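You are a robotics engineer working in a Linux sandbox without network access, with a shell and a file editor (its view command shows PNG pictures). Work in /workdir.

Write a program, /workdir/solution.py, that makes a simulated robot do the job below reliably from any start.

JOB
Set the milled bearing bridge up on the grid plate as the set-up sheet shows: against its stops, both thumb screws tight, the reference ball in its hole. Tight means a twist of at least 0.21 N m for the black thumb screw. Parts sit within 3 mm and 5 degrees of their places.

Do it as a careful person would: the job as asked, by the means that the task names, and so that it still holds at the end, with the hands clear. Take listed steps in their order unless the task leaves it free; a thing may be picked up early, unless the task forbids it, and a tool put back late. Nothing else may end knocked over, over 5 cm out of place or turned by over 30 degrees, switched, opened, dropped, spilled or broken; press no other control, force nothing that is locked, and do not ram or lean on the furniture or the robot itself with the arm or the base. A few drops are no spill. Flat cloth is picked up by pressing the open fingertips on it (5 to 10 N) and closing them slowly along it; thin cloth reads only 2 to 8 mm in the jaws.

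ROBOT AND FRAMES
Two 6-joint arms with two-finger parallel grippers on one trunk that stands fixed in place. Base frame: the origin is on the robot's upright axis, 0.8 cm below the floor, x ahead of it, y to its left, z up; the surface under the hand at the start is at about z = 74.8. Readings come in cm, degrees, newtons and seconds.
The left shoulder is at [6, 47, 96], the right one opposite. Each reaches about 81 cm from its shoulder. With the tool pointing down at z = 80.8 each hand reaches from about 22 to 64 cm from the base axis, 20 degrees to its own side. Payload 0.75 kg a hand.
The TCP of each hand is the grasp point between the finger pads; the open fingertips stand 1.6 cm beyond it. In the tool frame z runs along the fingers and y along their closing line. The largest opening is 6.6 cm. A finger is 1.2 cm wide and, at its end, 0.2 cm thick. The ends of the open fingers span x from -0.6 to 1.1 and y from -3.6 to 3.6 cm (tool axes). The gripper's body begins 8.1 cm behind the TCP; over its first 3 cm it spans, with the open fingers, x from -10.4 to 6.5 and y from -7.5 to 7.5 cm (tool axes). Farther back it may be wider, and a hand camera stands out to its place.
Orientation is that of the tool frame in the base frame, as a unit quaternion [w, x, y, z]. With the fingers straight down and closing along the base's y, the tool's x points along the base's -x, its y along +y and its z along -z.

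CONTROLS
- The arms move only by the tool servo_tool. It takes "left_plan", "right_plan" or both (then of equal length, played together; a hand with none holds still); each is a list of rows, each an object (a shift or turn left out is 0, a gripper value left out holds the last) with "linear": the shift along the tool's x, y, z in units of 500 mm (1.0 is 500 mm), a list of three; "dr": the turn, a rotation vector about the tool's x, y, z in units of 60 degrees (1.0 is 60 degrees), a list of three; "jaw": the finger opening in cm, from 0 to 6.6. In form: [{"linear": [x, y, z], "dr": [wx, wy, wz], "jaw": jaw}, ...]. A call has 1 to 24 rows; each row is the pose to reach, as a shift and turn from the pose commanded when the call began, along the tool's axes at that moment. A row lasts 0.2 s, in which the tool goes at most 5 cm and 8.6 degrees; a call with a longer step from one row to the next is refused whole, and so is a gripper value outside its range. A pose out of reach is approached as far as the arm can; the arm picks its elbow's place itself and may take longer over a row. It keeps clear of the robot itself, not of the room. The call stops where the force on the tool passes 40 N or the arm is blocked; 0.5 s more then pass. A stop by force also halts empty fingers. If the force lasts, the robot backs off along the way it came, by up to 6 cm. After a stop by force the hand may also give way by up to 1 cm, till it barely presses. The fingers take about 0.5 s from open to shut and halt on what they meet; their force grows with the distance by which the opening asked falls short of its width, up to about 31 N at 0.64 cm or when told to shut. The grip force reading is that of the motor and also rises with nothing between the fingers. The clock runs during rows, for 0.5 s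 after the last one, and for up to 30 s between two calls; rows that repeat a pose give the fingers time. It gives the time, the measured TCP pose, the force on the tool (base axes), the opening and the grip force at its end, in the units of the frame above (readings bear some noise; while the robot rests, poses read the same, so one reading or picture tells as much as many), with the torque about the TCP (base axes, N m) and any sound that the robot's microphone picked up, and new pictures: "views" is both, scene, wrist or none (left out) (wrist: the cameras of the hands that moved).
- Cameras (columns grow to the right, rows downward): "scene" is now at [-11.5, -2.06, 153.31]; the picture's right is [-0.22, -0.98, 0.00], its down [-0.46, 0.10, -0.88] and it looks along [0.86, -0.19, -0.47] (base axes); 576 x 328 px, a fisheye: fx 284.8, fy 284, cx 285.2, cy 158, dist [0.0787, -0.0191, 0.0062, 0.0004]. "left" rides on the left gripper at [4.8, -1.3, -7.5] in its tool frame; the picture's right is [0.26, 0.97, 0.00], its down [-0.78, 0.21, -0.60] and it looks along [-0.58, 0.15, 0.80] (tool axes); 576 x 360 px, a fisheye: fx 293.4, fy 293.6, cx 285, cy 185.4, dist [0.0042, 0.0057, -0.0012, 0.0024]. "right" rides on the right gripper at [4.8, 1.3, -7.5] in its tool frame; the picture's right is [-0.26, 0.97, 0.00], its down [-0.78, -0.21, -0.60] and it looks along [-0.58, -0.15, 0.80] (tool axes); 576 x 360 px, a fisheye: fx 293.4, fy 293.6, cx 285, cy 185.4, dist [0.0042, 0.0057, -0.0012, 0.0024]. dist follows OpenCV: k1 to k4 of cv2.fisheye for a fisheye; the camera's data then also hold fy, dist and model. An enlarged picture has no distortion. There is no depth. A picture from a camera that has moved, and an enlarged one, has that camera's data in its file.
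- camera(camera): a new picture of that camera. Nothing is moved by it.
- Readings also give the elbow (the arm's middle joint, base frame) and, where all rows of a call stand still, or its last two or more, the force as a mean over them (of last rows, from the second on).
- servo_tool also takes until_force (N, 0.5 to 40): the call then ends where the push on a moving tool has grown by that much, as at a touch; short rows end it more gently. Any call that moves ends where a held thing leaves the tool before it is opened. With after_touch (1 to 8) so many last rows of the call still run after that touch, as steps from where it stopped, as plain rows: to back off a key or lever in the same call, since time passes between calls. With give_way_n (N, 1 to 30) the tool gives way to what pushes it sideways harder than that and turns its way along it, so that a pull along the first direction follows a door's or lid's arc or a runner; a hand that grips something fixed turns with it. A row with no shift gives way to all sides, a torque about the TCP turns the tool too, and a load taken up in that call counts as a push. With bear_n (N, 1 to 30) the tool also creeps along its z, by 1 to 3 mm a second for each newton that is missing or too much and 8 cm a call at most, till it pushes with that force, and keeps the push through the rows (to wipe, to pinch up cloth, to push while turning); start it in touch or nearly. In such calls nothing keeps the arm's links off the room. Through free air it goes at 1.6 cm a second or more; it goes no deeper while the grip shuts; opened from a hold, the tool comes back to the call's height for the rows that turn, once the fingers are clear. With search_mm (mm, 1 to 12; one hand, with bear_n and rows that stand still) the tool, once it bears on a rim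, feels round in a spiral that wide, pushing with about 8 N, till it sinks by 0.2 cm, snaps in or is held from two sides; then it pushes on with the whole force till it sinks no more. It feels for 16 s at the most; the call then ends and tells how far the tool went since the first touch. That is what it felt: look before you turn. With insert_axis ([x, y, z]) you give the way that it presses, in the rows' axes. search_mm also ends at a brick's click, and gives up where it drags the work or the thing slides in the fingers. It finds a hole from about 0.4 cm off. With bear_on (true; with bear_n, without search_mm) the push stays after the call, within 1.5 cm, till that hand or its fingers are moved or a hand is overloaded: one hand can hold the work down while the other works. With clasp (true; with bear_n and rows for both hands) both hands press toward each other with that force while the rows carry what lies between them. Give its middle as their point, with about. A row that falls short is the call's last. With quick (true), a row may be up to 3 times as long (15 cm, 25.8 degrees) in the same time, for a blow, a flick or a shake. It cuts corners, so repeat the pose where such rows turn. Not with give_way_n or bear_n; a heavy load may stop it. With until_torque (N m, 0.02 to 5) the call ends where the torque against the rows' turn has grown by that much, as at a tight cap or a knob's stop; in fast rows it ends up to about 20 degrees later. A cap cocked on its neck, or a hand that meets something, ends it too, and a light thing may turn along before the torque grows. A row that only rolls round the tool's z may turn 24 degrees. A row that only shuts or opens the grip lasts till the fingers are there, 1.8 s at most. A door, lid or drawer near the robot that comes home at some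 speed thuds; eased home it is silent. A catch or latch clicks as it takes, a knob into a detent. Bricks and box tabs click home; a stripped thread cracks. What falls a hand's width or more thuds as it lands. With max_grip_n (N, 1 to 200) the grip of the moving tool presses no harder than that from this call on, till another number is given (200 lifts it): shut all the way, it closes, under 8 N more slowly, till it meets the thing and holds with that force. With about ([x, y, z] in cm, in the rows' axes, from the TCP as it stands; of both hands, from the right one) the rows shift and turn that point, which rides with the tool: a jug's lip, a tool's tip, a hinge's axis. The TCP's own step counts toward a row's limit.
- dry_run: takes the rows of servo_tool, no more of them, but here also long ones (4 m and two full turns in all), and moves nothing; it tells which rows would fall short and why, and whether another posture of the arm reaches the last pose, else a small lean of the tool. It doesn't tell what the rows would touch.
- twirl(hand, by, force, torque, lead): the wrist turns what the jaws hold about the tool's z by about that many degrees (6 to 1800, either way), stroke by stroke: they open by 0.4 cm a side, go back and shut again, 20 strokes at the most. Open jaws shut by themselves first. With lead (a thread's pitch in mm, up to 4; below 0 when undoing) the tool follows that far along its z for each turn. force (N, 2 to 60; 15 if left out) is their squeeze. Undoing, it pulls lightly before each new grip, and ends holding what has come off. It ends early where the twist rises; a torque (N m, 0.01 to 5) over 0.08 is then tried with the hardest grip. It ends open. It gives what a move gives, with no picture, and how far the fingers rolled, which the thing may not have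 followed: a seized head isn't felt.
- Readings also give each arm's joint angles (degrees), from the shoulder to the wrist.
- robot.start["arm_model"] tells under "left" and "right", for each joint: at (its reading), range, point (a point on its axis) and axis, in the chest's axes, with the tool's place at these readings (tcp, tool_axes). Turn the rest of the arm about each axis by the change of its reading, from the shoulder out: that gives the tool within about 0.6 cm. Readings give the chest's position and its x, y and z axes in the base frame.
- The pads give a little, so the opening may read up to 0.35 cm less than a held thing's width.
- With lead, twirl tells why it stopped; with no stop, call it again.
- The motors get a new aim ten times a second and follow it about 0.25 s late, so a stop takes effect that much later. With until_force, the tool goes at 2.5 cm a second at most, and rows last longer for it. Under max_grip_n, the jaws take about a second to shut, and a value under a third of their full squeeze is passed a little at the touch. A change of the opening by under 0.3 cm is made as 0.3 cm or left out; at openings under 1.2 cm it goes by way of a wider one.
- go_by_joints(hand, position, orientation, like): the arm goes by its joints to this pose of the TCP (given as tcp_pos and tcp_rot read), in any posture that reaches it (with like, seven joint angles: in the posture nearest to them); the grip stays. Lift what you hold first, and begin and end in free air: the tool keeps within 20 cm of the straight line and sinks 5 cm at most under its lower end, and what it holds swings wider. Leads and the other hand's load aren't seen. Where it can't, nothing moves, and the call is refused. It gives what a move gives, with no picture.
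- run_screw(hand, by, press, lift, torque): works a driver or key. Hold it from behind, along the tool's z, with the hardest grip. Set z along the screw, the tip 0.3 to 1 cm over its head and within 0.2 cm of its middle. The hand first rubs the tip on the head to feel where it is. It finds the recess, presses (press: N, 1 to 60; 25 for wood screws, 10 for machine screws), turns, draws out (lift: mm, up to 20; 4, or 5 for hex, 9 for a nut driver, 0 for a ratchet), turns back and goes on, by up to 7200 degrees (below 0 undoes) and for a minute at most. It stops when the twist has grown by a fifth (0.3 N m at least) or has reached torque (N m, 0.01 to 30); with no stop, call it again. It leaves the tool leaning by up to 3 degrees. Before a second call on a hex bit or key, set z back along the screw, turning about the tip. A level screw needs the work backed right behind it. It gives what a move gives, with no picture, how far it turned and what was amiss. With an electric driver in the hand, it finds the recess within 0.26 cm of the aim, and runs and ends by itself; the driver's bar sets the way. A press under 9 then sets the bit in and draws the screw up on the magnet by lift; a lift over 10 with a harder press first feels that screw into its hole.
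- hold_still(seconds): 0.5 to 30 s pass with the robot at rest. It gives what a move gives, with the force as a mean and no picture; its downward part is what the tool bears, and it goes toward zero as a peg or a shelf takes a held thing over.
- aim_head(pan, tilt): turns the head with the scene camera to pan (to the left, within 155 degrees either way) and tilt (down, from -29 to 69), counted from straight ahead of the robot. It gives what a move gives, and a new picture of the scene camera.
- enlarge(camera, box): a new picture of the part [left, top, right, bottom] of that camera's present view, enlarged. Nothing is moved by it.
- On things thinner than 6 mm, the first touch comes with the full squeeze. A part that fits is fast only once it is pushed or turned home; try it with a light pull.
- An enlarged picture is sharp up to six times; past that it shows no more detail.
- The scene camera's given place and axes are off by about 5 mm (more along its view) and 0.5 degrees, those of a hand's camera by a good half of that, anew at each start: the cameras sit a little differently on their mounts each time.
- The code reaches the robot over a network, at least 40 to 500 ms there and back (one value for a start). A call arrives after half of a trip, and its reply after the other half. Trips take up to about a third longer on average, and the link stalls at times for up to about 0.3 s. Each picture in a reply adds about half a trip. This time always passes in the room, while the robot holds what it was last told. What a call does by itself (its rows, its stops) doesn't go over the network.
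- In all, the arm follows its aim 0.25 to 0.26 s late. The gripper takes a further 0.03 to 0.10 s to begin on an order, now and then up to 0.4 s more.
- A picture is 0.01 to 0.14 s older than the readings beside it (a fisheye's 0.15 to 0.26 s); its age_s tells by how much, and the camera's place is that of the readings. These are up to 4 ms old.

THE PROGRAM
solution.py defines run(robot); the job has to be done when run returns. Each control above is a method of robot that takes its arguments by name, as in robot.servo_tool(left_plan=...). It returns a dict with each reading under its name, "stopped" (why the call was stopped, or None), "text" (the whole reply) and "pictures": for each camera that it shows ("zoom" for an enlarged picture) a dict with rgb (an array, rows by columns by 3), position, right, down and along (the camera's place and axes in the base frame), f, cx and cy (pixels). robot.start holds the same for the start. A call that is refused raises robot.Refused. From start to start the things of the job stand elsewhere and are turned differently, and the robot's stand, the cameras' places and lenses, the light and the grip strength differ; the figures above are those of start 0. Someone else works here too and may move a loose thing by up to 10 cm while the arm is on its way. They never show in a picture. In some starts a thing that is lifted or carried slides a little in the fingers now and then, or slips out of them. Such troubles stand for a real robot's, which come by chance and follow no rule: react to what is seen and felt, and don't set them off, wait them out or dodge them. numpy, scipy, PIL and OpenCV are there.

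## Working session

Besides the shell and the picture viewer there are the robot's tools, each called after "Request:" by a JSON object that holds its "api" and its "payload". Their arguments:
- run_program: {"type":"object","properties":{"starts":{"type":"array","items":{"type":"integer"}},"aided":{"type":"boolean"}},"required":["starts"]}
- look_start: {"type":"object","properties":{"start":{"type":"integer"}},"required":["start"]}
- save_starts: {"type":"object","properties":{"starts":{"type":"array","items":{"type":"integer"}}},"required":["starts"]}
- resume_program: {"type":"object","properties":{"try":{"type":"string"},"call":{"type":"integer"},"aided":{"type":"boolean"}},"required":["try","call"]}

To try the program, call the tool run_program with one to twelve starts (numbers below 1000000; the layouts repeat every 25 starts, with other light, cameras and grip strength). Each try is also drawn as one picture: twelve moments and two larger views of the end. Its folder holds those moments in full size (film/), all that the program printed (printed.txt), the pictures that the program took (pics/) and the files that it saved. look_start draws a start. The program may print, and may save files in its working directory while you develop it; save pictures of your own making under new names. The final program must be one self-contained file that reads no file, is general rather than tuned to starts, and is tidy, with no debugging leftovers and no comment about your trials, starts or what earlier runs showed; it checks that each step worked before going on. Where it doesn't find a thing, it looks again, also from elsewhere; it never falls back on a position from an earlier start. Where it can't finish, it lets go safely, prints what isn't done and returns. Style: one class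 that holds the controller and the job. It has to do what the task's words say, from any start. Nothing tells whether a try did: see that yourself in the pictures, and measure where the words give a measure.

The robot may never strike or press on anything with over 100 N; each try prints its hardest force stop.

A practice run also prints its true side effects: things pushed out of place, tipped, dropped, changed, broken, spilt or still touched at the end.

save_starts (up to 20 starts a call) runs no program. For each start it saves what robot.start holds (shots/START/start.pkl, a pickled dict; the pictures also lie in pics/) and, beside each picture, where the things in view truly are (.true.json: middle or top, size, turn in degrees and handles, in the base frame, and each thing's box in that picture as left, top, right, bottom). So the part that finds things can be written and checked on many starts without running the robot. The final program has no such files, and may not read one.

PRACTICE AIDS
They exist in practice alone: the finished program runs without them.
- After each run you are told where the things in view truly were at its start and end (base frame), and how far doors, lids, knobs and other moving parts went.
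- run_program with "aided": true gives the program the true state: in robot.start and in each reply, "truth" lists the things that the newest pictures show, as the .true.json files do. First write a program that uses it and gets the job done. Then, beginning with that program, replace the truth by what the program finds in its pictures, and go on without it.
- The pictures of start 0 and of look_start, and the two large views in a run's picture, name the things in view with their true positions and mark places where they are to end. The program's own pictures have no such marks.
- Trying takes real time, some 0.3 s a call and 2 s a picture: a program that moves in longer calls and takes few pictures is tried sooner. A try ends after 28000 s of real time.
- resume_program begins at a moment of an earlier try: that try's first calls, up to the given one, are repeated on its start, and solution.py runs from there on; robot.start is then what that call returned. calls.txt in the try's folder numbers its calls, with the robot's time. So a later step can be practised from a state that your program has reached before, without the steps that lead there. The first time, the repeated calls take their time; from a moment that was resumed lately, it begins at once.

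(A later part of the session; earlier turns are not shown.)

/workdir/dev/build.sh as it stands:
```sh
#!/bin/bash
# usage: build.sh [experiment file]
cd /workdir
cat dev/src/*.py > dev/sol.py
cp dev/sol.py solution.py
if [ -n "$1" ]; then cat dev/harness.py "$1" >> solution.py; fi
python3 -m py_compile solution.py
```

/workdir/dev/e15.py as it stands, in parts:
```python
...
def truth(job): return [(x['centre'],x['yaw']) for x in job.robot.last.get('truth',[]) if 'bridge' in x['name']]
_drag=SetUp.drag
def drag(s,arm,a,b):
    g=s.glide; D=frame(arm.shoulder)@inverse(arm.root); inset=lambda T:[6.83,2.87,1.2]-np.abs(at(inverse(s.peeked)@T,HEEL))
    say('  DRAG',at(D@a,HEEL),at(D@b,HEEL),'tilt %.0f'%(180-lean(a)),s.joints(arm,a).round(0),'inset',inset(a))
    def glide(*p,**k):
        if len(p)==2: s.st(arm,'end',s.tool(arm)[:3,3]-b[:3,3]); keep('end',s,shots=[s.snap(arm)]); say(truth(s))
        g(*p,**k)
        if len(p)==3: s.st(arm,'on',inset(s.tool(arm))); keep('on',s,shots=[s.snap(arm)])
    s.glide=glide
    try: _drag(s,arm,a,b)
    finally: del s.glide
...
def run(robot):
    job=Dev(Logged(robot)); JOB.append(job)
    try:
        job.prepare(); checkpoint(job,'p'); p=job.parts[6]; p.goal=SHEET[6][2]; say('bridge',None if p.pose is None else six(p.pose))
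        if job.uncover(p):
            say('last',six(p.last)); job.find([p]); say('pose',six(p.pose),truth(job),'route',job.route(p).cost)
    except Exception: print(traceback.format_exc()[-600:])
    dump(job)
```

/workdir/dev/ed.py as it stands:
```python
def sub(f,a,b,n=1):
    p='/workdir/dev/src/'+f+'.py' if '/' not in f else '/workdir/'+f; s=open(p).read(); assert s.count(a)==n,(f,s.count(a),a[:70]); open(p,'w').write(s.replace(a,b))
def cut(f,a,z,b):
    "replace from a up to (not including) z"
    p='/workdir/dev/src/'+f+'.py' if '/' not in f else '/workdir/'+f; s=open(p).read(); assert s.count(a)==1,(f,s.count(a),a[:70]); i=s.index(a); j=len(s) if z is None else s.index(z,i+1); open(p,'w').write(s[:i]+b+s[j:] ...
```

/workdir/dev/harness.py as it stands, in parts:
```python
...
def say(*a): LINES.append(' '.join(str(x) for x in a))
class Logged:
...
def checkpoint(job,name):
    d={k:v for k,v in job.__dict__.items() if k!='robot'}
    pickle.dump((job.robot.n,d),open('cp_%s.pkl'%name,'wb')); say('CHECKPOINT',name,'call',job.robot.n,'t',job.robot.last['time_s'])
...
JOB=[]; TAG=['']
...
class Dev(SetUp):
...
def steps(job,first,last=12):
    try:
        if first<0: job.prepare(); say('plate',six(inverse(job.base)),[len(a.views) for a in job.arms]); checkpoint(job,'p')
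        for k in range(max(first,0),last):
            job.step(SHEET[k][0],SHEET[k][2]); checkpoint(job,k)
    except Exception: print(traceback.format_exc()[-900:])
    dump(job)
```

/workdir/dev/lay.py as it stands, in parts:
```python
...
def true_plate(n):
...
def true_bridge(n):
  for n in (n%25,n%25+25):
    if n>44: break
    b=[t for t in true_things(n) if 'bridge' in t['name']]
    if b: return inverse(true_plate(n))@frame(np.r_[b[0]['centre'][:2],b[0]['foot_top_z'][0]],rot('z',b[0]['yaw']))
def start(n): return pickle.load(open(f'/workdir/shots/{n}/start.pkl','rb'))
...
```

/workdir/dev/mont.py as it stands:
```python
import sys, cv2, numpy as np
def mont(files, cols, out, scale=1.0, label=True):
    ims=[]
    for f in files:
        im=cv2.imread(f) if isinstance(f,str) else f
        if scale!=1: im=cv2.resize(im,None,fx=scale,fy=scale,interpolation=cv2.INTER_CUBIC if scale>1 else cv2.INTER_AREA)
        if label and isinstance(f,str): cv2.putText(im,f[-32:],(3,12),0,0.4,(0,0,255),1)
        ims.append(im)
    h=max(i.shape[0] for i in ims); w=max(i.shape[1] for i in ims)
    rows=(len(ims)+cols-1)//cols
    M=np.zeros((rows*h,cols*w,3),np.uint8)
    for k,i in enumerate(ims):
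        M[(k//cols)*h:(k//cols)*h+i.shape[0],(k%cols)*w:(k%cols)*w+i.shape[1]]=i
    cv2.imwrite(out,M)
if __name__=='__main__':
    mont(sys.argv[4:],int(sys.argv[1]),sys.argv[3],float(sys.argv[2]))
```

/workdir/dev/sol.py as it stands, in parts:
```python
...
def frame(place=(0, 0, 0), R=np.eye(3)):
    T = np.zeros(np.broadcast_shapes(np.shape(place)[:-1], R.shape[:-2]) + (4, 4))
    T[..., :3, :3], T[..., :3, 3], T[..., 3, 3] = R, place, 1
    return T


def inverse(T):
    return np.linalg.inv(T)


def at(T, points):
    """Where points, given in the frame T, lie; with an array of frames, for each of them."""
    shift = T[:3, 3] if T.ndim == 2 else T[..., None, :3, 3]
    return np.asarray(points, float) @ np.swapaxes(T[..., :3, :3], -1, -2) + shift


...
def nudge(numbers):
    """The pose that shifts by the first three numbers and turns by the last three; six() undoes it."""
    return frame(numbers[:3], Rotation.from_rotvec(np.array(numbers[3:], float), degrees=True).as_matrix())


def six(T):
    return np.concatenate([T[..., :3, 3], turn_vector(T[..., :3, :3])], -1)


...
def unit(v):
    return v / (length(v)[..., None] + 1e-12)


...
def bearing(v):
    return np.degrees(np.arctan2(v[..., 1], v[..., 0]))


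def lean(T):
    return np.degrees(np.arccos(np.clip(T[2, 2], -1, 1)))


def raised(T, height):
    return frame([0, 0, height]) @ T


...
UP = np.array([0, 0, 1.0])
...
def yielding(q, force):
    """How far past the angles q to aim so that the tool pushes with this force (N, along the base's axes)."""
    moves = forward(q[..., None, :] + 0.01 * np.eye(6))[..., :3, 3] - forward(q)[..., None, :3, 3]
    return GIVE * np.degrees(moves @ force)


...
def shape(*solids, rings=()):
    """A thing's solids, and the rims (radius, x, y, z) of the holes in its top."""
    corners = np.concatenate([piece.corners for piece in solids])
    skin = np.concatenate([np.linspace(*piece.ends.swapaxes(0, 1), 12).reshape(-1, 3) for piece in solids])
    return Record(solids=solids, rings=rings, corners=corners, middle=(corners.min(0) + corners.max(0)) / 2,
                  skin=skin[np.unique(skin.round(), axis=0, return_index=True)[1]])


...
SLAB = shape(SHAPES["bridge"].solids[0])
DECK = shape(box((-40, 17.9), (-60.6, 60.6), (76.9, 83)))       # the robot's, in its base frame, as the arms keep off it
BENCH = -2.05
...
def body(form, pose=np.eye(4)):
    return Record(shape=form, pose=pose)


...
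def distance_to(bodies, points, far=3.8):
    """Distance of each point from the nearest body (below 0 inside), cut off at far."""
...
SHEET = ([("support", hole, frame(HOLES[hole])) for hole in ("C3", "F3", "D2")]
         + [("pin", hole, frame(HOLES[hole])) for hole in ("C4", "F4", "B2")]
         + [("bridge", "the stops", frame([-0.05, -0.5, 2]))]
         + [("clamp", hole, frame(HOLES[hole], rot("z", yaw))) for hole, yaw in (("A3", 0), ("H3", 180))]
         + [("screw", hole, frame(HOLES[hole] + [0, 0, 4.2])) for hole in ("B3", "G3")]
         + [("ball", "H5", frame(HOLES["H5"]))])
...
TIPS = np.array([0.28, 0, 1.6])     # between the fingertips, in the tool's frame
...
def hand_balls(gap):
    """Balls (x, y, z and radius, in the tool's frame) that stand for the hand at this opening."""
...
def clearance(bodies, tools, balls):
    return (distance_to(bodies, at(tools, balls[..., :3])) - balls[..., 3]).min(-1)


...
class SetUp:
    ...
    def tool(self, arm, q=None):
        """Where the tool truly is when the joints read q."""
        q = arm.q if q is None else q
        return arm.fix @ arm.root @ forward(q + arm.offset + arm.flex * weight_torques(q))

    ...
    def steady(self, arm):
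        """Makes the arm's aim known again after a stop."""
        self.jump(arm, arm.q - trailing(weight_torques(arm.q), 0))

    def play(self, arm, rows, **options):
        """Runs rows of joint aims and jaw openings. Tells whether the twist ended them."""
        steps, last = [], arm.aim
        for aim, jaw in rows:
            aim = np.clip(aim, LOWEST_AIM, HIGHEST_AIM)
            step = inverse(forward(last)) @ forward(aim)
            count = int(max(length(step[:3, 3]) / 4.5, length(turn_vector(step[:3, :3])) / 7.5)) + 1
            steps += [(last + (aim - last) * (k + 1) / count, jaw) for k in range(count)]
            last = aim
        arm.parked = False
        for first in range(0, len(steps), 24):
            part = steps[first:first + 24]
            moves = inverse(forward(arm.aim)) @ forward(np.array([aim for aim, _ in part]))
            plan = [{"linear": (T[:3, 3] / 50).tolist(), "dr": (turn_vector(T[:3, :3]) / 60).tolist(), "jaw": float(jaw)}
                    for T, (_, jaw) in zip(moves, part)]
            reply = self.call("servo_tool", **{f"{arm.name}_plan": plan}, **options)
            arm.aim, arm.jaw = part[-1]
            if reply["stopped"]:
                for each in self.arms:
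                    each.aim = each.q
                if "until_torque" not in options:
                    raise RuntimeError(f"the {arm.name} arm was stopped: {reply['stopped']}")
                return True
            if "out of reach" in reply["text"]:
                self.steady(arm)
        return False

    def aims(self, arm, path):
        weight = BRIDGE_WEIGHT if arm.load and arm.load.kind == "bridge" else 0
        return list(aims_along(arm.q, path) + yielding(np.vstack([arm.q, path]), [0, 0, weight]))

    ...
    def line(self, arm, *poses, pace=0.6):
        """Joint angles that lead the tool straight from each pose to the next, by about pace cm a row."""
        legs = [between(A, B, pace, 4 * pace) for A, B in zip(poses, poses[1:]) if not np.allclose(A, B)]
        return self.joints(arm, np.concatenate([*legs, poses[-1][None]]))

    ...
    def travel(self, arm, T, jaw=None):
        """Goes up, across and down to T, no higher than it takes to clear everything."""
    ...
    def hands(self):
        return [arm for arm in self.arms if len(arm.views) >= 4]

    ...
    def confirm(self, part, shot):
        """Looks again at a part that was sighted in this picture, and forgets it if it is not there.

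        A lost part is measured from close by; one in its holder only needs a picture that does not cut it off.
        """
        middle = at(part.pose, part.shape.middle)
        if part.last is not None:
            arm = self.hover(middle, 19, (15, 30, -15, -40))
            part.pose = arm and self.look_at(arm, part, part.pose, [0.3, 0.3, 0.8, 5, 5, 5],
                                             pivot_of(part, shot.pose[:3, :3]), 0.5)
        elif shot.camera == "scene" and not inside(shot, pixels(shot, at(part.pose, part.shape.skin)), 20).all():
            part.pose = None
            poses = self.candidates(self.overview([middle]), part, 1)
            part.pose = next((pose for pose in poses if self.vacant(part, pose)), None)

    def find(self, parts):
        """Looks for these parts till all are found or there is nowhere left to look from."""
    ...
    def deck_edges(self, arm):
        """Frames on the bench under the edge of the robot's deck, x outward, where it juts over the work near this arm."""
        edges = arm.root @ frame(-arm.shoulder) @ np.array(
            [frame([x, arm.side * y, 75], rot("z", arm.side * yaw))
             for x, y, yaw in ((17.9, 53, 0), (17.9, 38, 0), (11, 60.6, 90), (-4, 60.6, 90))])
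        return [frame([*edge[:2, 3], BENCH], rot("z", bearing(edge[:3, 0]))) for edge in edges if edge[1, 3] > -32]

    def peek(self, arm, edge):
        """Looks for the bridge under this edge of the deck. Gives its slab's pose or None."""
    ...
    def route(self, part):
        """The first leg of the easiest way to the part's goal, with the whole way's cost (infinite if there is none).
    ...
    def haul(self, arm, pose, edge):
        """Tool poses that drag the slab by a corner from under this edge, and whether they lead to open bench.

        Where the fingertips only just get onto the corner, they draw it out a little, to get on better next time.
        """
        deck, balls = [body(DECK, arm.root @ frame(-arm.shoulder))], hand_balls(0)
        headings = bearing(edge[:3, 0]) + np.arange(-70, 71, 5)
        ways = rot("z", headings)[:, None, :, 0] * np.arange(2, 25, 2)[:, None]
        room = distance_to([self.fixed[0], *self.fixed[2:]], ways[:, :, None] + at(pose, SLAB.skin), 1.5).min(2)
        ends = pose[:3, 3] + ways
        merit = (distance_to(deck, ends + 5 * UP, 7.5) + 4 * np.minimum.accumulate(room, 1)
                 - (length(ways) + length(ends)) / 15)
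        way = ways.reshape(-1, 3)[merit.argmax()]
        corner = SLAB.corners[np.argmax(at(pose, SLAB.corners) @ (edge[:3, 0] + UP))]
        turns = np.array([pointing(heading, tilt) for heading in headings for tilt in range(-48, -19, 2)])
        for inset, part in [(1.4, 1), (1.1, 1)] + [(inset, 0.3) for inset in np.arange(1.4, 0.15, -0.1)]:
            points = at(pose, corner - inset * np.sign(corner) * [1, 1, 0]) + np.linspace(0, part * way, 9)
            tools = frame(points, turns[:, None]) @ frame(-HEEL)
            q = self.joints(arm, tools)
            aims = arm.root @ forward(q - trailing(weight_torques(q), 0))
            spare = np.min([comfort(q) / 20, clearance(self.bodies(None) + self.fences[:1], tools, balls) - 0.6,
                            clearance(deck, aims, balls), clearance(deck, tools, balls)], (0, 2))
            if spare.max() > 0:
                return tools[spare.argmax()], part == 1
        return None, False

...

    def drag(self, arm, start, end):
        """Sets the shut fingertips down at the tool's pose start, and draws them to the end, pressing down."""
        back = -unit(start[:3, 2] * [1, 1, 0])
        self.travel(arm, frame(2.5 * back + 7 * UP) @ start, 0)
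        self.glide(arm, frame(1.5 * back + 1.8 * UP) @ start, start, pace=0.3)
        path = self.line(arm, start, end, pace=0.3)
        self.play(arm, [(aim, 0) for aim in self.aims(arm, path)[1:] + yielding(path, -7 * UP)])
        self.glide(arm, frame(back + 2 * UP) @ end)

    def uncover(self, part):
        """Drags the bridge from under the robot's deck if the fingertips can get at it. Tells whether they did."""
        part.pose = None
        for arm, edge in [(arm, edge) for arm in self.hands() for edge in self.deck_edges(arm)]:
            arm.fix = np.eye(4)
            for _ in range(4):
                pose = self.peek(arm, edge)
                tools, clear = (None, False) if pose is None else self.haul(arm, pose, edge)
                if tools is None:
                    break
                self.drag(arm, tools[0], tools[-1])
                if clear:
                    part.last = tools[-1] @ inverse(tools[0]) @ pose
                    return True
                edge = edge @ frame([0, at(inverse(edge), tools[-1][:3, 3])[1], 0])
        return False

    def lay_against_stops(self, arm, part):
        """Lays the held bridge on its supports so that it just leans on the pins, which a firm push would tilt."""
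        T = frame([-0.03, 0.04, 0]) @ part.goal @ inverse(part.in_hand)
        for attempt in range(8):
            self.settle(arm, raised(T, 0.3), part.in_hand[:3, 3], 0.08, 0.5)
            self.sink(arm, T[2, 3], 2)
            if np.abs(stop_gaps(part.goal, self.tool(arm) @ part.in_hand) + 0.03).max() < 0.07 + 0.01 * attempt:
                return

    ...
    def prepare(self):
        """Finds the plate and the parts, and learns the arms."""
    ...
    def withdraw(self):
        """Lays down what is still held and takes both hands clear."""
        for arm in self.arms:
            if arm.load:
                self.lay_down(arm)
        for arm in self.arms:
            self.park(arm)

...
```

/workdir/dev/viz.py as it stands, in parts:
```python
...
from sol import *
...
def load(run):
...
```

```bash
cd /workdir/dev && cat e13.py; ls ../runs | tail -n +81 | tr '\n' ' '; for f in ../runs/*/printed.txt; do grep -l "robot's body" $f; done
```

```text
import re
def run(robot):
    job=Dev(Logged(robot)); JOB.append(job)
    try:
        job.prepare(); arm=job.arms[1]; job.park(arm); checkpoint(job,'p')
        bench=at(inverse(job.base),[0,0,BENCH])[2]; print('bench %.1f'%bench,len(arm.views),[p.kind for p in job.parts if p.pose is None])
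        cmd=frame(arm.shoulder)@forward(arm.aim); OUT=[]
        def dry(p0,d,R):
            Ts=[frame(np.add(p0,[0,0,18])-8*np.array(d),R)@frame(-TIPS)]+[frame(np.add(p0,np.multiply(d,.3*k)),R)@frame(-TIPS) for k in range(23)]
            rows=[{'linear':(D[:3,3]/50).tolist(),'dr':(turn_vector(D[:3,:3])/60).tolist(),'jaw':0} for D in inverse(cmd)@np.array(Ts)]
            t=job.robot.dry_run(right_plan=rows)['text']; OUT.append((Ts,t)); return t[26:50]+'..'+t[t.find('('):][:75]
        job.travel(arm,job.base@frame([30,-42,bench+16],pointing(0,-20)),0); cmd=frame(arm.shoulder)@forward(arm.aim)
        for y in (-35,-50):
          for h,t,r in ((0,-25,0),(0,-40,0),(0,-55,0),(0,-40,90),(0,-55,90),(0,-40,150),(0,-55,150)):
            for z in (0.5,1.5,3.5,7): say(y,h,t,r,z,dry([22,y,bench+z],[-1,0,0],pointing(h,t)@rot('z',r)))
        job.travel(arm,job.base@frame([10,-72,bench+16],pointing(-90,-20)),0); cmd=frame(arm.shoulder)@forward(arm.aim)
        for h,t,r in ((-90,-40,0),(-90,-55,0)):
            for z in (1.5,3.5,7): say('side',h,t,r,z,dry([6,-65,bench+z],[0,1,0],pointing(h,t)@rot('z',r)))
        pickle.dump(OUT,open('dry.pkl','wb'))
    except Exception: print(traceback.format_exc()[-600:])
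    dump(job)
029_start212 029_start213 029_start214 029_start215 030_start215 031_start216 031_start217 031_start218 031_start219 031_start220 031_start221 031_start222 031_start223 031_start224 031_start225 037_start41 037_start5 037_start502 037_start574 038_start574 039_start5 040_start41 041_start502 042_start41 042_start5 042_start502 042_start530 042_start555 042_start574 043_start41 043_start5 043_start502 043_start574 044_start41 044_start5 044_start502 044_start574 
```

```bash
cd /workdir/dev && cat > /tmp/v2.py <<'E'
import sys,re; sys.path.insert(0,'/workdir/dev')
from viz import *
np.set_printoptions(precision=2)
B=hand_balls(0)
for r in sys.argv[1:]:
    D=load(r); cmd=None; ok=False
    for l in D['log']:
        kw=l['kw']
        if l['name']=='go_by_joints' and kw['hand']=='right':
            w,*v=kw['orientation']; cmd=frame(kw['position'],Rotation.from_quat([*v,w]).as_matrix()); ok=True
        if l['name']=='servo_tool' and 'right_plan' in kw and ok:
            Ts=np.array([cmd@nudge(np.r_[np.array(x['linear'])*50,np.array(x['dr'])*60]) for x in kw['right_plan']])
            m=re.search(r'\(row (\d+):.*short by ([\d.]+)',l['r']['text']); k=int(m[1]) if m else len(Ts)+1
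            d=distance_to([body(DECK)],at(Ts,B[:,:3]))-B[:,3]; c=d.min(1)
            if k>1 and c[:k-1].min()<.35: j=c[:k-1].argmin(); print(r,l['n'],'ok   row',j+1,c[j].round(2),'ball',B[d[j].argmin()],'tips',at(Ts[j],TIPS),'tilt %.0f'%(180-lean(Ts[j])),'head %.0f'%bearing(-Ts[j][:3,2]))
            if m: j=k-1; print(r,l['n'],'SHORT row',k,m[2],c[j].round(2),'ball',B[d[j].argmin()],'tips',at(Ts[j],TIPS),'tilt %.0f'%(180-lean(Ts[j])),'head %.0f'%bearing(-Ts[j][:3,2]),'cam',at(Ts[j],[5.3,1.4,-8.25]),'jaw',kw['right_plan'][0]['jaw']); ok=False
            cmd=Ts[-1]
E
python3 /tmp/v2.py 044_start5 044_start41 044_start502 044_start574 043_start5 043_start41
```

```text
044_start5 54 ok   row 24 0.02 ball [0.78 0.15 1.6  0.  ] tips [ 18.33 -51.06  76.84] tilt 37 head 5
044_start5 55 SHORT row 1 0.4 0.05 ball [0.91 0.46 0.9  0.  ] tips [ 18.07 -51.08  76.53] tilt 37 head 5 cam [ 19.87 -49.56  87.42] jaw 0.0
044_start5 58 ok   row 1 -0.04 ball [1.06 0.83 0.1  0.  ] tips [ 17.68 -51.06  75.54] tilt 36 head 5
044_start5 64 ok   row 24 0.02 ball [0.78 0.15 1.6  0.  ] tips [ 18.33 -51.09  76.84] tilt 37 head 5
044_start5 65 SHORT row 1 0.4 0.05 ball [0.91 0.46 0.9  0.  ] tips [ 18.07 -51.11  76.53] tilt 37 head 5 cam [ 19.86 -49.59  87.42] jaw 0.0
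044_start5 68 ok   row 1 -0.04 ball [1.06 0.83 0.1  0.  ] tips [ 17.68 -51.09  75.54] tilt 36 head 5
044_start5 74 ok   row 24 0.02 ball [0.78 0.15 1.6  0.  ] tips [ 18.33 -51.1   76.84] tilt 37 head 5
044_start5 75 SHORT row 1 0.4 0.04 ball [0.91 0.46 0.9  0.  ] tips [ 18.07 -51.11  76.53] tilt 37 head 5 cam [ 19.86 -49.59  87.42] jaw 0.0
044_start5 78 ok   row 1 -0.04 ball [1.06 0.83 0.1  0.  ] tips [ 17.68 -51.1   75.54] tilt 36 head 5
044_start5 84 ok   row 24 0.27 ball [0.78 0.15 1.6  0.  ] tips [ 18.58 -51.1   77.13] tilt 37 head 5
044_start5 85 ok   row 1 0.02 ball [0.78 0.15 1.6  0.  ] tips [ 18.33 -51.12  76.84] tilt 37 head 5
044_start5 85 SHORT row 2 0.5 0.04 ball [0.91 0.46 0.9  0.  ] tips [ 18.07 -51.14  76.53] tilt 37 head 5 cam [ 19.86 -49.61  87.42] jaw 0.0
044_start5 88 SHORT row 1 0.4 -0.04 ball [1.06 0.83 0.1  0.  ] tips [ 17.68 -51.12  75.54] tilt 36 head 5 cam [ 19.35 -49.62  86.45] jaw 0.0
044_start41 49 ok   row 24 0.17 ball [ 0.78 -0.15  1.6   0.  ] tips [ 18.48 -49.78  76.85] tilt 36 head -1
044_start41 50 ok   row 2 -0.05 ball [ 0.91 -0.46  0.9   0.  ] tips [ 17.97 -49.77  76.24] tilt 36 head -1
044_start41 50 SHORT row 3 0.4 -0.05 ball [ 0.91 -0.46  0.9   0.  ] tips [ 17.76 -49.77  76.  ] tilt 36 head -1 cam [ 19.62 -48.33  86.9 ] jaw 0.0
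044_start41 53 ok   row 1 0.12 ball [ 1.06 -0.83  0.1   0.  ] tips [ 17.81 -49.75  75.54] tilt 36 head -1
044_start41 60 ok   row 24 0.17 ball [ 0.78 -0.15  1.6   0.  ] tips [ 18.49 -49.84  76.83] tilt 34 head -1
044_start41 61 ok   row 2 -0.07 ball [ 0.91 -0.46  0.9   0.  ] tips [ 17.98 -49.84  76.22] tilt 34 head -1
044_start41 61 SHORT row 4 0.4 -0.09 ball [ 1.06 -0.83  0.1   0.  ] tips [ 17.64 -49.83  75.82] tilt 34 head -1 cam [ 19.12 -48.38  86.77] jaw 0.0
044_start41 64 ok   row 1 0.07 ball [ 1.06 -0.83  0.1   0.  ] tips [ 17.82 -49.76  75.54] tilt 34 head -1
044_start41 71 ok   row 24 0.06 ball [ 0.78 -0.15  1.6   0.  ] tips [ 18.36 -49.91  76.87] tilt 38 head -1
044_start41 72 SHORT row 1 0.4 0.03 ball [ 0.78 -0.15  1.6   0.  ] tips [ 18.1  -49.91  76.56] tilt 38 head -1 cam [ 20.33 -48.47  87.38] jaw 0.0
044_start41 75 ok   row 1 0.08 ball [ 1.06 -0.83  0.1   0.  ] tips [ 17.71 -49.86  75.54] tilt 38 head -1
044_start41 82 ok   row 24 0.09 ball [ 0.78 -0.15  1.6   0.  ] tips [ 18.4  -50.    76.85] tilt 36 head -1
044_start41 83 SHORT row 1 0.4 0.07 ball [ 0.78 -0.15  1.6   0.  ] tips [ 18.14 -50.    76.53] tilt 36 head -1 cam [ 19.99 -48.56  87.43] jaw 0.0
044_start41 86 ok   row 1 0.05 ball [ 1.06 -0.83  0.1   0.  ] tips [ 17.74 -49.96  75.54] tilt 36 head -1
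044_start41 97 ok   row 3 -0.02 ball [ 0.91 -0.46  0.9   0.  ] tips [ 13.52 -60.68  76.11] tilt 46 head -111
044_start41 99 ok   row 2 0.35 ball [ 0.91 -0.46  0.9   0.  ] tips [ 13.34 -60.99  75.6 ] tilt 46 head -111
044_start41 133 SHORT row 12 0.4 1.4 ball [ -9.6   1.  -11.3   2.4] tips [ 10.12 -55.13  90.91] tilt 30 head -77 cam [ 11.67 -55.47 101.95] jaw 6.6
044_start502 51 SHORT row 12 0.3 1.4 ball [ -9.6   1.  -11.3   2.4] tips [  9.12 -55.9   90.99] tilt 32 head -86 cam [ 10.52 -56.79 102.  ] jaw 6.6
044_start502 64 ok   row 6 0.12 ball [ 0.78 -0.15  1.6   0.  ] tips [ 11.3  -61.07  76.6 ] tilt 49 head -131
044_start502 66 ok   row 1 0.19 ball [ 0.78 -0.15  1.6   0.  ] tips [ 11.11 -61.12  76.33] tilt 49 head -130
044_start502 95 SHORT row 11 0.6 1.4 ball [ -9.6   1.  -11.3   2.4] tips [  8.88 -56.16  90.64] tilt 32 head -88 cam [ 10.25 -57.03 101.67] jaw 6.6
044_start574 50 ok   row 2 0.27 ball [0.91 0.46 0.9  0.  ] tips [ 18.22 -47.23  75.82] tilt 39 head 5
043_start5 42 ok   row 23 -0.05 ball [-0.82  0.83  0.1   0.  ] tips [ 17.49 -51.11  75.91] tilt 41 head 0
043_start5 44 ok   row 3 0.26 ball [-0.82  0.83  0.1   0.  ] tips [ 17.83 -51.07  75.21] tilt 40 head 1
043_start5 51 ok   row 20 -0.06 ball [0.78 0.15 1.6  0.  ] tips [ 18.21 -51.12  76.69] tilt 41 head 0
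043_start5 51 SHORT row 21 0.6 -0.08 ball [0.91 0.46 0.9  0.  ] tips [ 17.84 -51.11  76.41] tilt 41 head 0 cam [ 20.51 -49.68  87.14] jaw 0.0
043_start5 72 SHORT row 1 0.6 -0.17 ball [0.91 0.46 0.9  0.  ] tips [ 17.76 -51.16  76.28] tilt 41 head 1 cam [ 20.33 -49.73  87.03] jaw 0.0
043_start5 75 ok   row 2 0.14 ball [0.91 0.46 0.9  0.  ] tips [ 18.07 -51.14  75.86] tilt 40 head 0
043_start5 85 ok   row 24 -0.03 ball [-0.5  -0.46  0.9   0.  ] tips [  9.82 -60.31  76.14] tilt 53 head -94
043_start41 41 ok   row 22 -0.02 ball [-0.82 -0.83  0.1   0.  ] tips [ 17.58 -50.04  76.  ] tilt 40 head -2
043_start41 43 ok   row 3 0.2 ball [-0.82 -0.83  0.1   0.  ] tips [ 17.82 -49.96  75.31] tilt 40 head -2
043_start41 50 ok   row 20 0.09 ball [ 0.78 -0.15  1.6   0.  ] tips [ 18.4  -49.84  76.78] tilt 40 head -12
043_start41 50 SHORT row 21 0.3 0.0 ball [ 0.91 -0.46  0.9   0.  ] tips [ 18.03 -49.77  76.5 ] tilt 40 head -12 cam [ 20.83 -48.87  87.25] jaw 0.0
```

```bash
cd /workdir/dev && cat > /tmp/v3.py <<'E'
import sys,json,glob,os; sys.path.insert(0,'/workdir/dev')
import lay
from viz import *
lay.true_things=lambda n: json.load(open(f'/workdir/shots/{n}/pics/000_scene.true.json'))['things']
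zs=[]
for n in sorted(int(os.path.basename(d)) for d in glob.glob('/workdir/shots/*')):
    try: P=lay.true_plate(n)
    except Exception as e: continue
    B=lay.true_bridge(n)
    if abs(bearing(P[:3,0])+90)>18:
        c=None if B is None else at(P@B,SLAB.corners)
        print(n,'bench %.1f'%(P[2,3]+BENCH),'yaw %.0f'%bearing(P[:3,0]),None if B is None else ('max x %.1f min y %.1f'%(c[:,0].max(),c[:,1].min()),at(P@B,[2,0,0])[:2].round(1)))
    else: zs.append(P[2,3]+BENCH)
print(np.percentile(zs,[0,10,50,90,100]),len(zs))
E
python3 /tmp/v3.py 2>/dev/null
```

```text
5 bench 74.4 yaw -125 None
11 bench 74.3 yaw -134 ('max x 15.8 min y -78.4', array([  6.5, -73.9]))
14 bench 74.5 yaw -128 ('max x 14.3 min y -57.6', array([  6. , -52.1]))
20 bench 74.5 yaw -137 None
29 bench 74.4 yaw -128 ('max x 16.8 min y -53.9', array([ 10.7, -48.3]))
30 bench 74.1 yaw -125 None
38 bench 74.5 yaw -128 ('max x 15.3 min y -45.8', array([ 12.4, -40.9]))
41 bench 74.4 yaw -124 ('max x 18.7 min y -62.3', array([ 13. , -56.7]))
502 bench 74.1 yaw -127 ('max x 11.6 min y -63.0', array([  8.1, -58. ]))
515 bench 74.0 yaw -148 ('max x 6.9 min y -51.5', array([ -2.2, -48.1]))
530 bench 74.3 yaw -125 None
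537 bench 73.6 yaw -126 ('max x 27.2 min y -64.0', array([ 20. , -58.3]))
539 bench 74.3 yaw -128 ('max x 14.3 min y -57.6', array([  6. , -52.2]))
554 bench 74.3 yaw -128 ('max x 16.8 min y -53.9', array([ 10.7, -48.3]))
555 bench 74.3 yaw -125 None
560 bench 74.3 yaw -130 ('max x 10.1 min y -55.5', array([  3.4, -49.9]))
570 bench 74.3 yaw -137 None
573 bench 74.1 yaw -135 ('max x 10.1 min y -58.3', array([  0.9, -53.6]))
574 bench 74.1 yaw -126 ('max x 20.2 min y -57.3', array([ 12.6, -51.7]))
598 bench 74.2 yaw -135 ('max x 10.1 min y -58.3', array([  0.9, -53.6]))
599 bench 74.1 yaw -126 ('max x 20.2 min y -57.3', array([ 12.6, -51.7]))
[73.1 73.2 74.  74.9 75. ] 124
```

```bash
cd /workdir/dev && python3 - <<'E'
from ed import *
sub('70_job','''        self.travel(arm, frame(2.5 * back + 7 * UP) @ start, 0)
        self.glide(arm, frame(1.5 * back + 1.8 * UP) @ start, start, pace=0.3)
''','''        self.travel(arm, frame(3 * back + 7 * UP) @ start, 0)
        self.glide(arm, frame(2.5 * back + UP) @ start, raised(start, 0.1), pace=0.4)
''')
sub('70_job','yielding(path, -7 * UP)','yielding(path, -13 * UP)')
sub('70_job','clearance(deck, aims, balls), clearance','clearance(deck, aims, balls) - 0.1, clearance')
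sub('dev/e15.py','''        job.prepare(); checkpoint(job,'p'); p=job.parts[6]; p.goal=SHEET[6][2]; say('bridge',None if p.pose is None else six(p.pose))
        if job.uncover(p):
            say('last',six(p.last)); job.find([p]); say('pose',six(p.pose),truth(job),'route',job.route(p).cost)
''','''        p=job.parts.pop(6); job.prepare(); job.parts.insert(6,p); checkpoint(job,'p'); p.goal=SHEET[6][2]
        job.uncover(p)
''')
sub('dev/e15.py',"    g=s.glide; D=","    s.drags=getattr(s,'drags',0)+1; assert s.drags<4\n    g=s.glide; D=")
E
bash build.sh dev/e15.py
```

```text
(no output)
```

Request:
{"api": "run_program", "payload": {"starts": [5,30,41,502,599], "aided": true}}

```text
start 5: the program ran to its end; ended at 160 s after 65 calls; force stops 0; side effects: none; picture: runs/045_start5/film.png
truly, at the start (base frame, cm): blue support middle [57.2, -13.1, 76.6], turned -125.0 degrees; red stop pin middle [54.8, -16.6, 77.5], turned -125.0 degrees; blue support middle [52.4, -20.0, 76.6], turned -125.0 degrees; red stop pin middle [61.1, -15.9, 77.5], turned -125.0 degrees; blue support middle [58.7, -19.3, 76.6], turned -125.0 degrees; red stop pin middle [56.3, -22.8, 77.5], turned -125.0 degrees; reference ball middle [53.9, -26.2, 78.5], turned -125.0 degrees; yellow clamp middle [27.0, -62.1, 77.7], turned -125.0 degrees; black thumb screw middle [20.4, -71.4, 78.5], turned -125.0 degrees; black thumb screw middle [24.8, -74.5, 78.5], turned -125.0 degrees; leaflet middle [42.6, -81.5, 87.6], turned -128.0 degrees
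truly, at the end (base frame, cm): reference ball middle [53.9, -26.2, 78.5], turned -125.0 degrees; milled bearing bridge middle [12.1, -53.7, 75.9], turned -132.0 degrees; yellow clamp middle [27.0, -62.1, 77.7], turned -125.0 degrees; yellow clamp middle [31.4, -65.3, 77.7], turned -125.0 degrees; black thumb screw middle [20.4, -71.4, 78.5], turned -125.0 degrees; black thumb screw middle [24.8, -74.5, 78.5], turned -125.0 degrees; leaflet middle [42.6, -81.5, 87.6], turned -128.0 degrees
Traceback (most recent call last):
  File "solution.py", line 1738, in run
    job.uncover(p)
    ~~~~~~~~~~~^^^
  File "solution.py", line 1431, in uncover
    self.drag(arm, tools[0], tools[-1])
    ~~~~~~~~~^^^^^^^^^^^^^^^^^^^^^^^^^^
  File "solution.py", line 1723, in drag
    s.drags=getattr(s,'drags',0)+1; assert s.drags<4
                                           ^^^^^^^^^
AssertionError

start 30: the program ran to its end; ended at 126 s after 56 calls; force stops 0; side effects: none; picture: runs/045_start30/film.png
truly, at the start (base frame, cm): blue support middle [57.2, -13.2, 76.3], turned -125.0 degrees; red stop pin middle [54.8, -16.6, 77.2], turned -125.0 degrees; blue support middle [52.4, -20.0, 76.3], turned -125.0 degrees; red stop pin middle [61.2, -15.9, 77.2], turned -125.0 degrees; red stop pin middle [56.3, -22.8, 77.2], turned -125.0 degrees; reference ball middle [53.9, -26.2, 78.2], turned -125.0 degrees; yellow clamp middle [27.0, -62.1, 77.3], turned -125.0 degrees; black thumb screw middle [20.4, -71.4, 78.1], turned -125.0 degrees; black thumb screw middle [24.8, -74.5, 78.1], turned -125.0 degrees; leaflet middle [42.6, -81.5, 87.3], turned -128.0 degrees
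truly, at the end (base frame, cm): reference ball middle [53.9, -26.2, 78.2], turned -125.0 degrees; milled bearing bridge middle [26.6, -38.0, 75.6], turned -122.0 degrees; yellow clamp middle [27.0, -62.1, 77.3], turned -125.0 degrees; yellow clamp middle [31.4, -65.3, 77.3], turned -125.0 degrees; black thumb screw middle [20.4, -71.4, 78.1], turned -125.0 degrees; black thumb screw middle [24.8, -74.5, 78.1], turned -125.0 degrees; set-up sheet middle [76.1, -38.9, 87.3], turned -122.0 degrees

start 41: the program ran to its end; ended at 159 s after 67 calls; force stops 0; side effects: none; picture: runs/045_start41/film.png
truly, at the start (base frame, cm): blue support middle [55.5, -10.6, 76.6], turned -124.0 degrees; red stop pin middle [53.2, -14.1, 77.6], turned -124.0 degrees; blue support middle [50.9, -17.6, 76.6], turned -124.0 degrees; red stop pin middle [59.5, -13.3, 77.6], turned -124.0 degrees; blue support middle [57.2, -16.8, 76.6], turned -124.0 degrees; red stop pin middle [54.8, -20.3, 77.6], turned -124.0 degrees; reference ball middle [52.5, -23.8, 78.6], turned -124.0 degrees; yellow clamp middle [26.7, -60.5, 77.7], turned -124.0 degrees; black thumb screw middle [20.5, -69.9, 78.5], turned -124.0 degrees; black thumb screw middle [24.9, -72.9, 78.5], turned -124.0 degrees
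truly, at the end (base frame, cm): reference ball middle [52.5, -23.8, 78.6], turned -124.0 degrees; milled bearing bridge middle [13.7, -54.6, 75.9], turned -110.0 degrees; yellow clamp middle [26.7, -60.5, 77.7], turned -124.0 degrees; yellow clamp middle [31.2, -63.5, 77.7], turned -124.0 degrees; black thumb screw middle [20.5, -69.9, 78.5], turned -124.0 degrees; black thumb screw middle [24.9, -72.9, 78.5], turned -124.0 degrees; leaflet middle [55.9, -75.2, 87.6], turned -122.0 degrees
Traceback (most recent call last):
  File "solution.py", line 1738, in run
    job.uncover(p)
    ~~~~~~~~~~~^^^
  File "solution.py", line 1431, in uncover
    self.drag(arm, tools[0], tools[-1])
    ~~~~~~~~~^^^^^^^^^^^^^^^^^^^^^^^^^^
  File "solution.py", line 1723, in drag
    s.drags=getattr(s,'drags',0)+1; assert s.drags<4
                                           ^^^^^^^^^
AssertionError

start 502: the program ran to its end; ended at 123 s after 51 calls; force stops 0; side effects: none; picture: runs/045_start502/film.png
truly, at the start (base frame, cm): blue support middle [55.6, -14.3, 76.3], turned -127.0 degrees; red stop pin middle [53.1, -17.6, 77.3], turned -127.0 degrees; reference ball middle [51.8, -27.2, 78.3], turned -127.0 degrees; yellow clamp middle [23.6, -62.2, 77.4], turned -127.0 degrees; yellow clamp middle [27.9, -65.5, 77.4], turned -127.0 degrees; black thumb screw middle [16.8, -71.2, 78.2], turned -127.0 degrees; black thumb screw middle [21.0, -74.5, 78.2], turned -127.0 degrees; leaflet middle [42.9, -76.0, 87.3], turned -126.0 degrees
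truly, at the end (base frame, cm): reference ball middle [51.8, -27.2, 78.3], turned -127.0 degrees; milled bearing bridge middle [8.2, -55.9, 75.7], turned -94.0 degrees; yellow clamp middle [23.6, -62.2, 77.4], turned -127.0 degrees; yellow clamp middle [27.9, -65.5, 77.4], turned -127.0 degrees; black thumb screw middle [16.8, -71.2, 78.2], turned -127.0 degrees; black thumb screw middle [21.0, -74.5, 78.2], turned -127.0 degrees; leaflet middle [42.9, -76.0, 87.3], turned -126.0 degrees; tape measure middle [27.9, -108.7, 77.4], turned -87.0 degrees

start 599: the program ran to its end; ended at 95 s after 46 calls; force stops 0; side effects: none; picture: runs/045_start599/film.png
truly, at the start (base frame, cm): blue support middle [56.7, -12.4, 76.3], turned -126.0 degrees; red stop pin middle [54.2, -15.7, 77.2], turned -126.0 degrees; reference ball middle [53.0, -25.3, 78.2], turned -126.0 degrees; yellow clamp middle [25.5, -60.8, 77.4], turned -126.0 degrees; yellow clamp middle [29.8, -64.0, 77.4], turned -126.0 degrees; black thumb screw middle [18.7, -69.9, 78.2], turned -126.0 degrees; black thumb screw middle [23.1, -73.1, 78.2], turned -126.0 degrees; leaflet middle [45.5, -76.6, 87.3], turned -139.0 degrees
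truly, at the end (base frame, cm): reference ball middle [53.0, -25.3, 78.2], turned -126.0 degrees; milled bearing bridge middle [26.4, -36.5, 75.6], turned -120.0 degrees; yellow clamp middle [25.5, -60.8, 77.4], turned -126.0 degrees; yellow clamp middle [29.8, -64.0, 77.4], turned -126.0 degrees; black thumb screw middle [18.7, -69.9, 78.2], turned -126.0 degrees; black thumb screw middle [23.1, -73.1, 78.2], turned -126.0 degrees; set-up sheet middle [68.5, -35.2, 87.3], turned -122.0 degrees
```

```bash
cd /workdir && cp dev/final_031.py solution.py; for s in 5 30 41 502 599; do echo "=== $s"; grep -v "found \|grid\|fit\[" runs/045_start$s/trace.txt | cut -c1-220; done
```

```text
=== 5
CHECKPOINT p call 36 t 58.1
#38 PEEK 6s (array([ 20.89, -20.02, -99.21]), np.float64(1.6)) [([12.1, -53.7, 75.9], -132.0)]
  DRAG [ 18.79 -50.91  75.34] [ 22.65 -46.32  75.35] tilt 38 [ -9.  23. 140.  -7.  56.  -4.] inset [ 0.5  0.5 -0. ]
  #41 on [ 0.35  0.4  -0.11] gap 0.0 F [-1.  1.  0.]
  #43 end [-0.08  0.16 -0.55] gap 0.0 F [ 2. -1. -1.]
[([12.1, -53.7, 75.9], -132.0)]
#47 PEEK 7s (array([ 25.49, -16.57, 172.79]), np.float64(1.6)) [([12.1, -53.7, 75.9], -132.0)]
  DRAG [ 18.79 -50.85  75.34] [ 22.65 -46.26  75.35] tilt 38 [ -9.  23. 140.  -7.  56.  -4.] inset [ 0.5  0.5 -0. ]
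  #50 on [ 0.33  0.34 -0.2 ] gap 0.0 F [-1.  1.  2.]
  #52 end [-0.08  0.14 -0.48] gap 0.0 F [ 1. -2. -1.]
[([12.1, -53.7, 75.9], -132.0)]
#56 PEEK 8s (array([ 25.45, -16.6 , 172.79]), np.float64(1.6)) [([12.1, -53.7, 75.9], -132.0)]
  DRAG [ 18.79 -50.79  75.34] [ 22.65 -46.2   75.35] tilt 38 [ -9.  23. 140.  -7.  56.  -4.] inset [ 0.5  0.5 -0. ]
  #59 on [ 0.34  0.33 -0.12] gap 0.0 F [-0. -0.  2.]
  #61 end [-0.05  0.11 -0.54] gap 0.0 F [ 2. -2. -1.]
[([12.1, -53.7, 75.9], -132.0)]
#65 PEEK 7s (array([ 25.52, -16.27, 176.79]), np.float64(1.6)) [([12.1, -53.7, 75.9], -132.0)]
{'go_by_joints': [3, 9.2], 'aim_head': [2, 6.8], 'enlarge': [17, 17.4], 'servo_tool': [29, 170.2], 'camera': [14, 12.9]} cpu 67
=== 30
CHECKPOINT p call 36 t 56.5
#38 PEEK 7s (array([ 25.49, -16.45, 173.28]), np.float64(1.4)) [([12.1, -54.0, 75.6], -132.0)]
  DRAG [ 18.59 -50.79  75.37] [ 22.45 -46.19  75.37] tilt 40 [-11.  25. 139.  -5.  58.  -2.] inset [0.5 0.5 0. ]
  #41 on [ 0.44  0.41 -0.16] gap 0.0 F [-0.  1. -1.]
  #43 end [ 0.71 -0.19 -0.08] gap 0.0 F [ 7.  1. 17.]
[([15.4, -50.5, 75.6], -126.0)]
#47 PEEK 7s (array([ 16.8 , -19.8 , -90.72]), np.float64(4.2)) [([15.4, -50.5, 75.6], -126.0)]
  DRAG [ 20.14 -46.88  75.37] [ 31.71 -33.09  75.37] tilt 36 [  0.  23. 139.  -0.  55.  -0.] inset [ 1.4  1.4 -0. ]
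  #50 on [ 1.32  1.37 -0.08] gap 0.0 F [-0.  0. -2.]
  #54 end [ 0.88  0.14 -0.1 ] gap 0.0 F [ 8. -0. 23.]
[([26.6, -38.0, 75.6], -122.0)]
{'go_by_joints': [3, 3.2], 'aim_head': [2, 3.4], 'enlarge': [15, 12.7], 'servo_tool': [24, 57.5], 'camera': [12, 9.9]} cpu 32
=== 41
CHECKPOINT p call 35 t 55.0
#37 PEEK 7s (array([ 23.12, -18.64, -76.79]), np.float64(1.0)) [([13.7, -54.6, 75.9], -110.0)]
  DRAG [ 18.26 -49.85  75.35] [ 22.39 -43.95  75.35] tilt 40 [ -9.  24. 139.  -2.  57.  -0.] inset [0.5 0.5 0. ]
  #40 on [ 0.31  0.44 -0.13] gap 0.0 F [0. 3. 2.]
  #43 end [-0.05  0.15 -0.55] gap 0.0 F [ 1. -3.  2.]
[([13.7, -54.6, 75.9], -110.0)]
#47 PEEK 7s (array([  26.05,  -14.12, -168.79]), np.float64(1.0)) [([13.7, -54.6, 75.9], -110.0)]
  DRAG [ 18.25 -49.85  75.35] [ 21.85 -43.62  75.36] tilt 40 [ -7.  24. 139.  -4.  57.  -1.] inset [0.5 0.5 0. ]
  #50 on [ 0.46  0.34 -0.07] gap 0.0 F [-4.  6. -5.]
  #53 end [-0.02  0.16 -0.56] gap 0.0 F [ 3. -2. -0.]
[([13.7, -54.6, 75.9], -110.0)]
#57 PEEK 7s (array([ 23.07, -18.43, -76.79]), np.float64(1.2)) [([13.7, -54.6, 75.9], -110.0)]
  DRAG [ 18.33 -49.98  75.35] [ 22.46 -44.08  75.35] tilt 38 [ -7.  23. 141.  -4.  55.  -1.] inset [ 0.6  0.6 -0. ]
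  #60 on [ 0.35  0.56 -0.13] gap 0.0 F [ 1. -0.  1.]
  #63 end [ 0.04  0.03 -0.57] gap 0.0 F [-0. -0. -2.]
[([13.7, -54.6, 75.9], -110.0)]
#67 PEEK 7s (array([ 23.06, -18.68, -76.79]), np.float64(1.0)) [([13.7, -54.6, 75.9], -110.0)]
{'go_by_joints': [3, 9.4], 'aim_head': [2, 6.8], 'enlarge': [16, 19.2], 'servo_tool': [32, 183.1], 'camera': [14, 13.1]} cpu 63
=== 502
CHECKPOINT p call 36 t 59.5
#38 PEEK 8s None []
#40 PEEK 7s None []
#43 PEEK 7s (array([  28.03,  -15.46, -150.88]), np.float64(2.8)) [([8.2, -55.9, 75.7], -94.0)]
  DRAG [ 10.41 -61.82  75.33] [ 10.41 -73.82  75.33] tilt 46 [-102.   28.  137.   24.   62.    8.] inset [1.4 1.4 0. ]
  #46 on [ 1.24  1.44 -0.11] gap 0.0 F [-0. -1.  1.]
  #49 end [ 0.02 -0.45 -0.97] gap 0.0 F [-2. -1. -1.]
[([8.2, -55.9, 75.7], -94.0)]
{'go_by_joints': [3, 3.2], 'aim_head': [2, 3.1], 'enlarge': [16, 14.1], 'servo_tool': [20, 47.8], 'camera': [10, 8.3]} cpu 31
=== 599
CHECKPOINT p call 35 t 55.9
#37 PEEK 8s (array([ 18.13, -19.36, -89.68]), np.float64(2.0)) [([13.9, -50.1, 75.6], -127.0)]
  DRAG [ 17.94 -46.26  75.08] [ 30.8  -30.94  75.06] tilt 40 [  2.  25. 140.  -2.  54.   6.] inset [1.4 1.4 0. ]
  #40 on [ 1.15  1.25 -0.1 ] gap 0.0 F [-1.  3.  4.]
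  #44 end [0.96 0.16 0.  ] gap 0.0 F [ 8. -0. 25.]
[([26.4, -36.5, 75.6], -120.0)]
{'go_by_joints': [3, 3.3], 'aim_head': [2, 3.1], 'enlarge': [13, 10.1], 'servo_tool': [18, 43.9], 'camera': [10, 8.2]} cpu 18
```

```bash
cd /workdir/dev && tail -qn1 ../runs/042_start{5,530,555,574}/trace.txt; python3 - <<'E'
from ed import *
sub('50_control','''                self.steady(arm)
        return False''','''                self.steady(arm)
                return self.play(arm, steps[first + 24:], **options)
        return False''')
sub('70_job','range(-48, -19, 2)','range(-42, -19, 2)')
cut('70_job','    def drag(','    def lay_against_stops','''    def drag(self, arm, start, end):
        """Presses the shut fingertips on the slab and draws them from start to end. Tells whether they stayed on it."""
        back = -unit(start[:3, 2] * [1, 1, 0])
        self.travel(arm, frame(3 * back + 7 * UP) @ start, 0)
        self.glide(arm, frame(2.5 * back + UP) @ start, raised(start, 0.1), pace=0.4)
        path = self.line(arm, start, end, pace=0.3)
        self.play(arm, [(aim, 0) for aim in self.aims(arm, path)[1:] + yielding(path, -13 * UP)])
        stayed = self.tool(arm)[2, 3] > end[2, 3] - 0.35
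        self.glide(arm, frame(back + 2 * UP) @ end)
        return stayed

    def uncover(self, part):
        """Drags the bridge from under the robot's deck if the fingertips can get at it. Tells whether it came out."""
        part.pose = None
        for arm, edge in [(arm, edge) for arm in self.hands() for edge in self.deck_edges(arm)]:
            arm.fix = np.eye(4)
            for _ in range(3):
                pose = self.peek(arm, edge)
                haul = pose is not None and self.haul(arm, pose, edge)
                if not haul:
                    break
                if self.drag(arm, haul.start, haul.end) and haul.whole:
                    part.last = haul.end @ inverse(haul.start) @ pose
                    return True
                edge = edge @ frame([0, at(inverse(edge), haul.end[:3, 3])[1], 0])
        return False

''')
sub('70_job','''                return tools[spare.argmax()], part == 1
        return None, False''','''                return Record(start=tools[spare.argmax(), 0], end=tools[spare.argmax(), -1], whole=share == 1)
        return None''')
sub('70_job','for inset, part in [(1.4, 1)','for inset, share in [(1.4, 1)')
sub('70_job','np.linspace(0, part * way, 9)','np.linspace(0, share * way, 9)')
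sub('70_job','''"""Tool poses that drag the slab by a corner from under this edge, and whether they lead to open bench.''','''"""The tool's poses that drag the slab by a corner from under this edge to open bench; None if there are none.''')
sub('70_job','''edge = edge @ frame([0, at(inverse(edge), haul.end[:3, 3])[1], 0])''','''edge = edge @ frame([0, at(inverse(edge), haul.start[:3, 3])[1], 0])''')
sub('60_see','''        A lost part is measured from close by; one in its holder only needs a picture that does not cut it off.
        """
        middle = at(part.pose, part.shape.middle)
        if part.last is not None:''','''        A lost part is measured from close by, and so is the bridge unless the head's camera has shown it.
        Any other part only needs a picture that does not cut it off.
        """
        middle = at(part.pose, part.shape.middle)
        if part.last is not None or part.kind == "bridge" and shot.camera != "scene":''')
s=open('e15.py').read()
s=s.replace("    s.drags=getattr(s,'drags',0)+1; assert s.drags<4\n","").replace("try: _drag(","try: return _drag(")
s=s[:s.index('def run(robot)')]+'''def run(robot):
    job=Dev(Logged(robot)); JOB.append(job); steps(job,-1); job.withdraw()
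'''
open('e16.py','w').write(s)
E
bash build.sh dev/e16.py
```

```text
{'go_by_joints': [3, 10.7], 'aim_head': [2, 7.3], 'enlarge': [21, 42.0], 'servo_tool': [52, 359.2], 'camera': [13, 13.5]} cpu 116
{'go_by_joints': [3, 11.3], 'aim_head': [2, 8.2], 'enlarge': [22, 45.4], 'servo_tool': [59, 420.9], 'camera': [14, 15.5]} cpu 130
{'go_by_joints': [3, 11.3], 'aim_head': [2, 7.5], 'enlarge': [21, 38.9], 'servo_tool': [62, 437.6], 'camera': [18, 18.4]} cpu 126
{'go_by_joints': [5, 5.5], 'aim_head': [2, 3.6], 'enlarge': [18, 33.0], 'servo_tool': [34, 84.9], 'camera': [14, 15.9]} cpu 79
```

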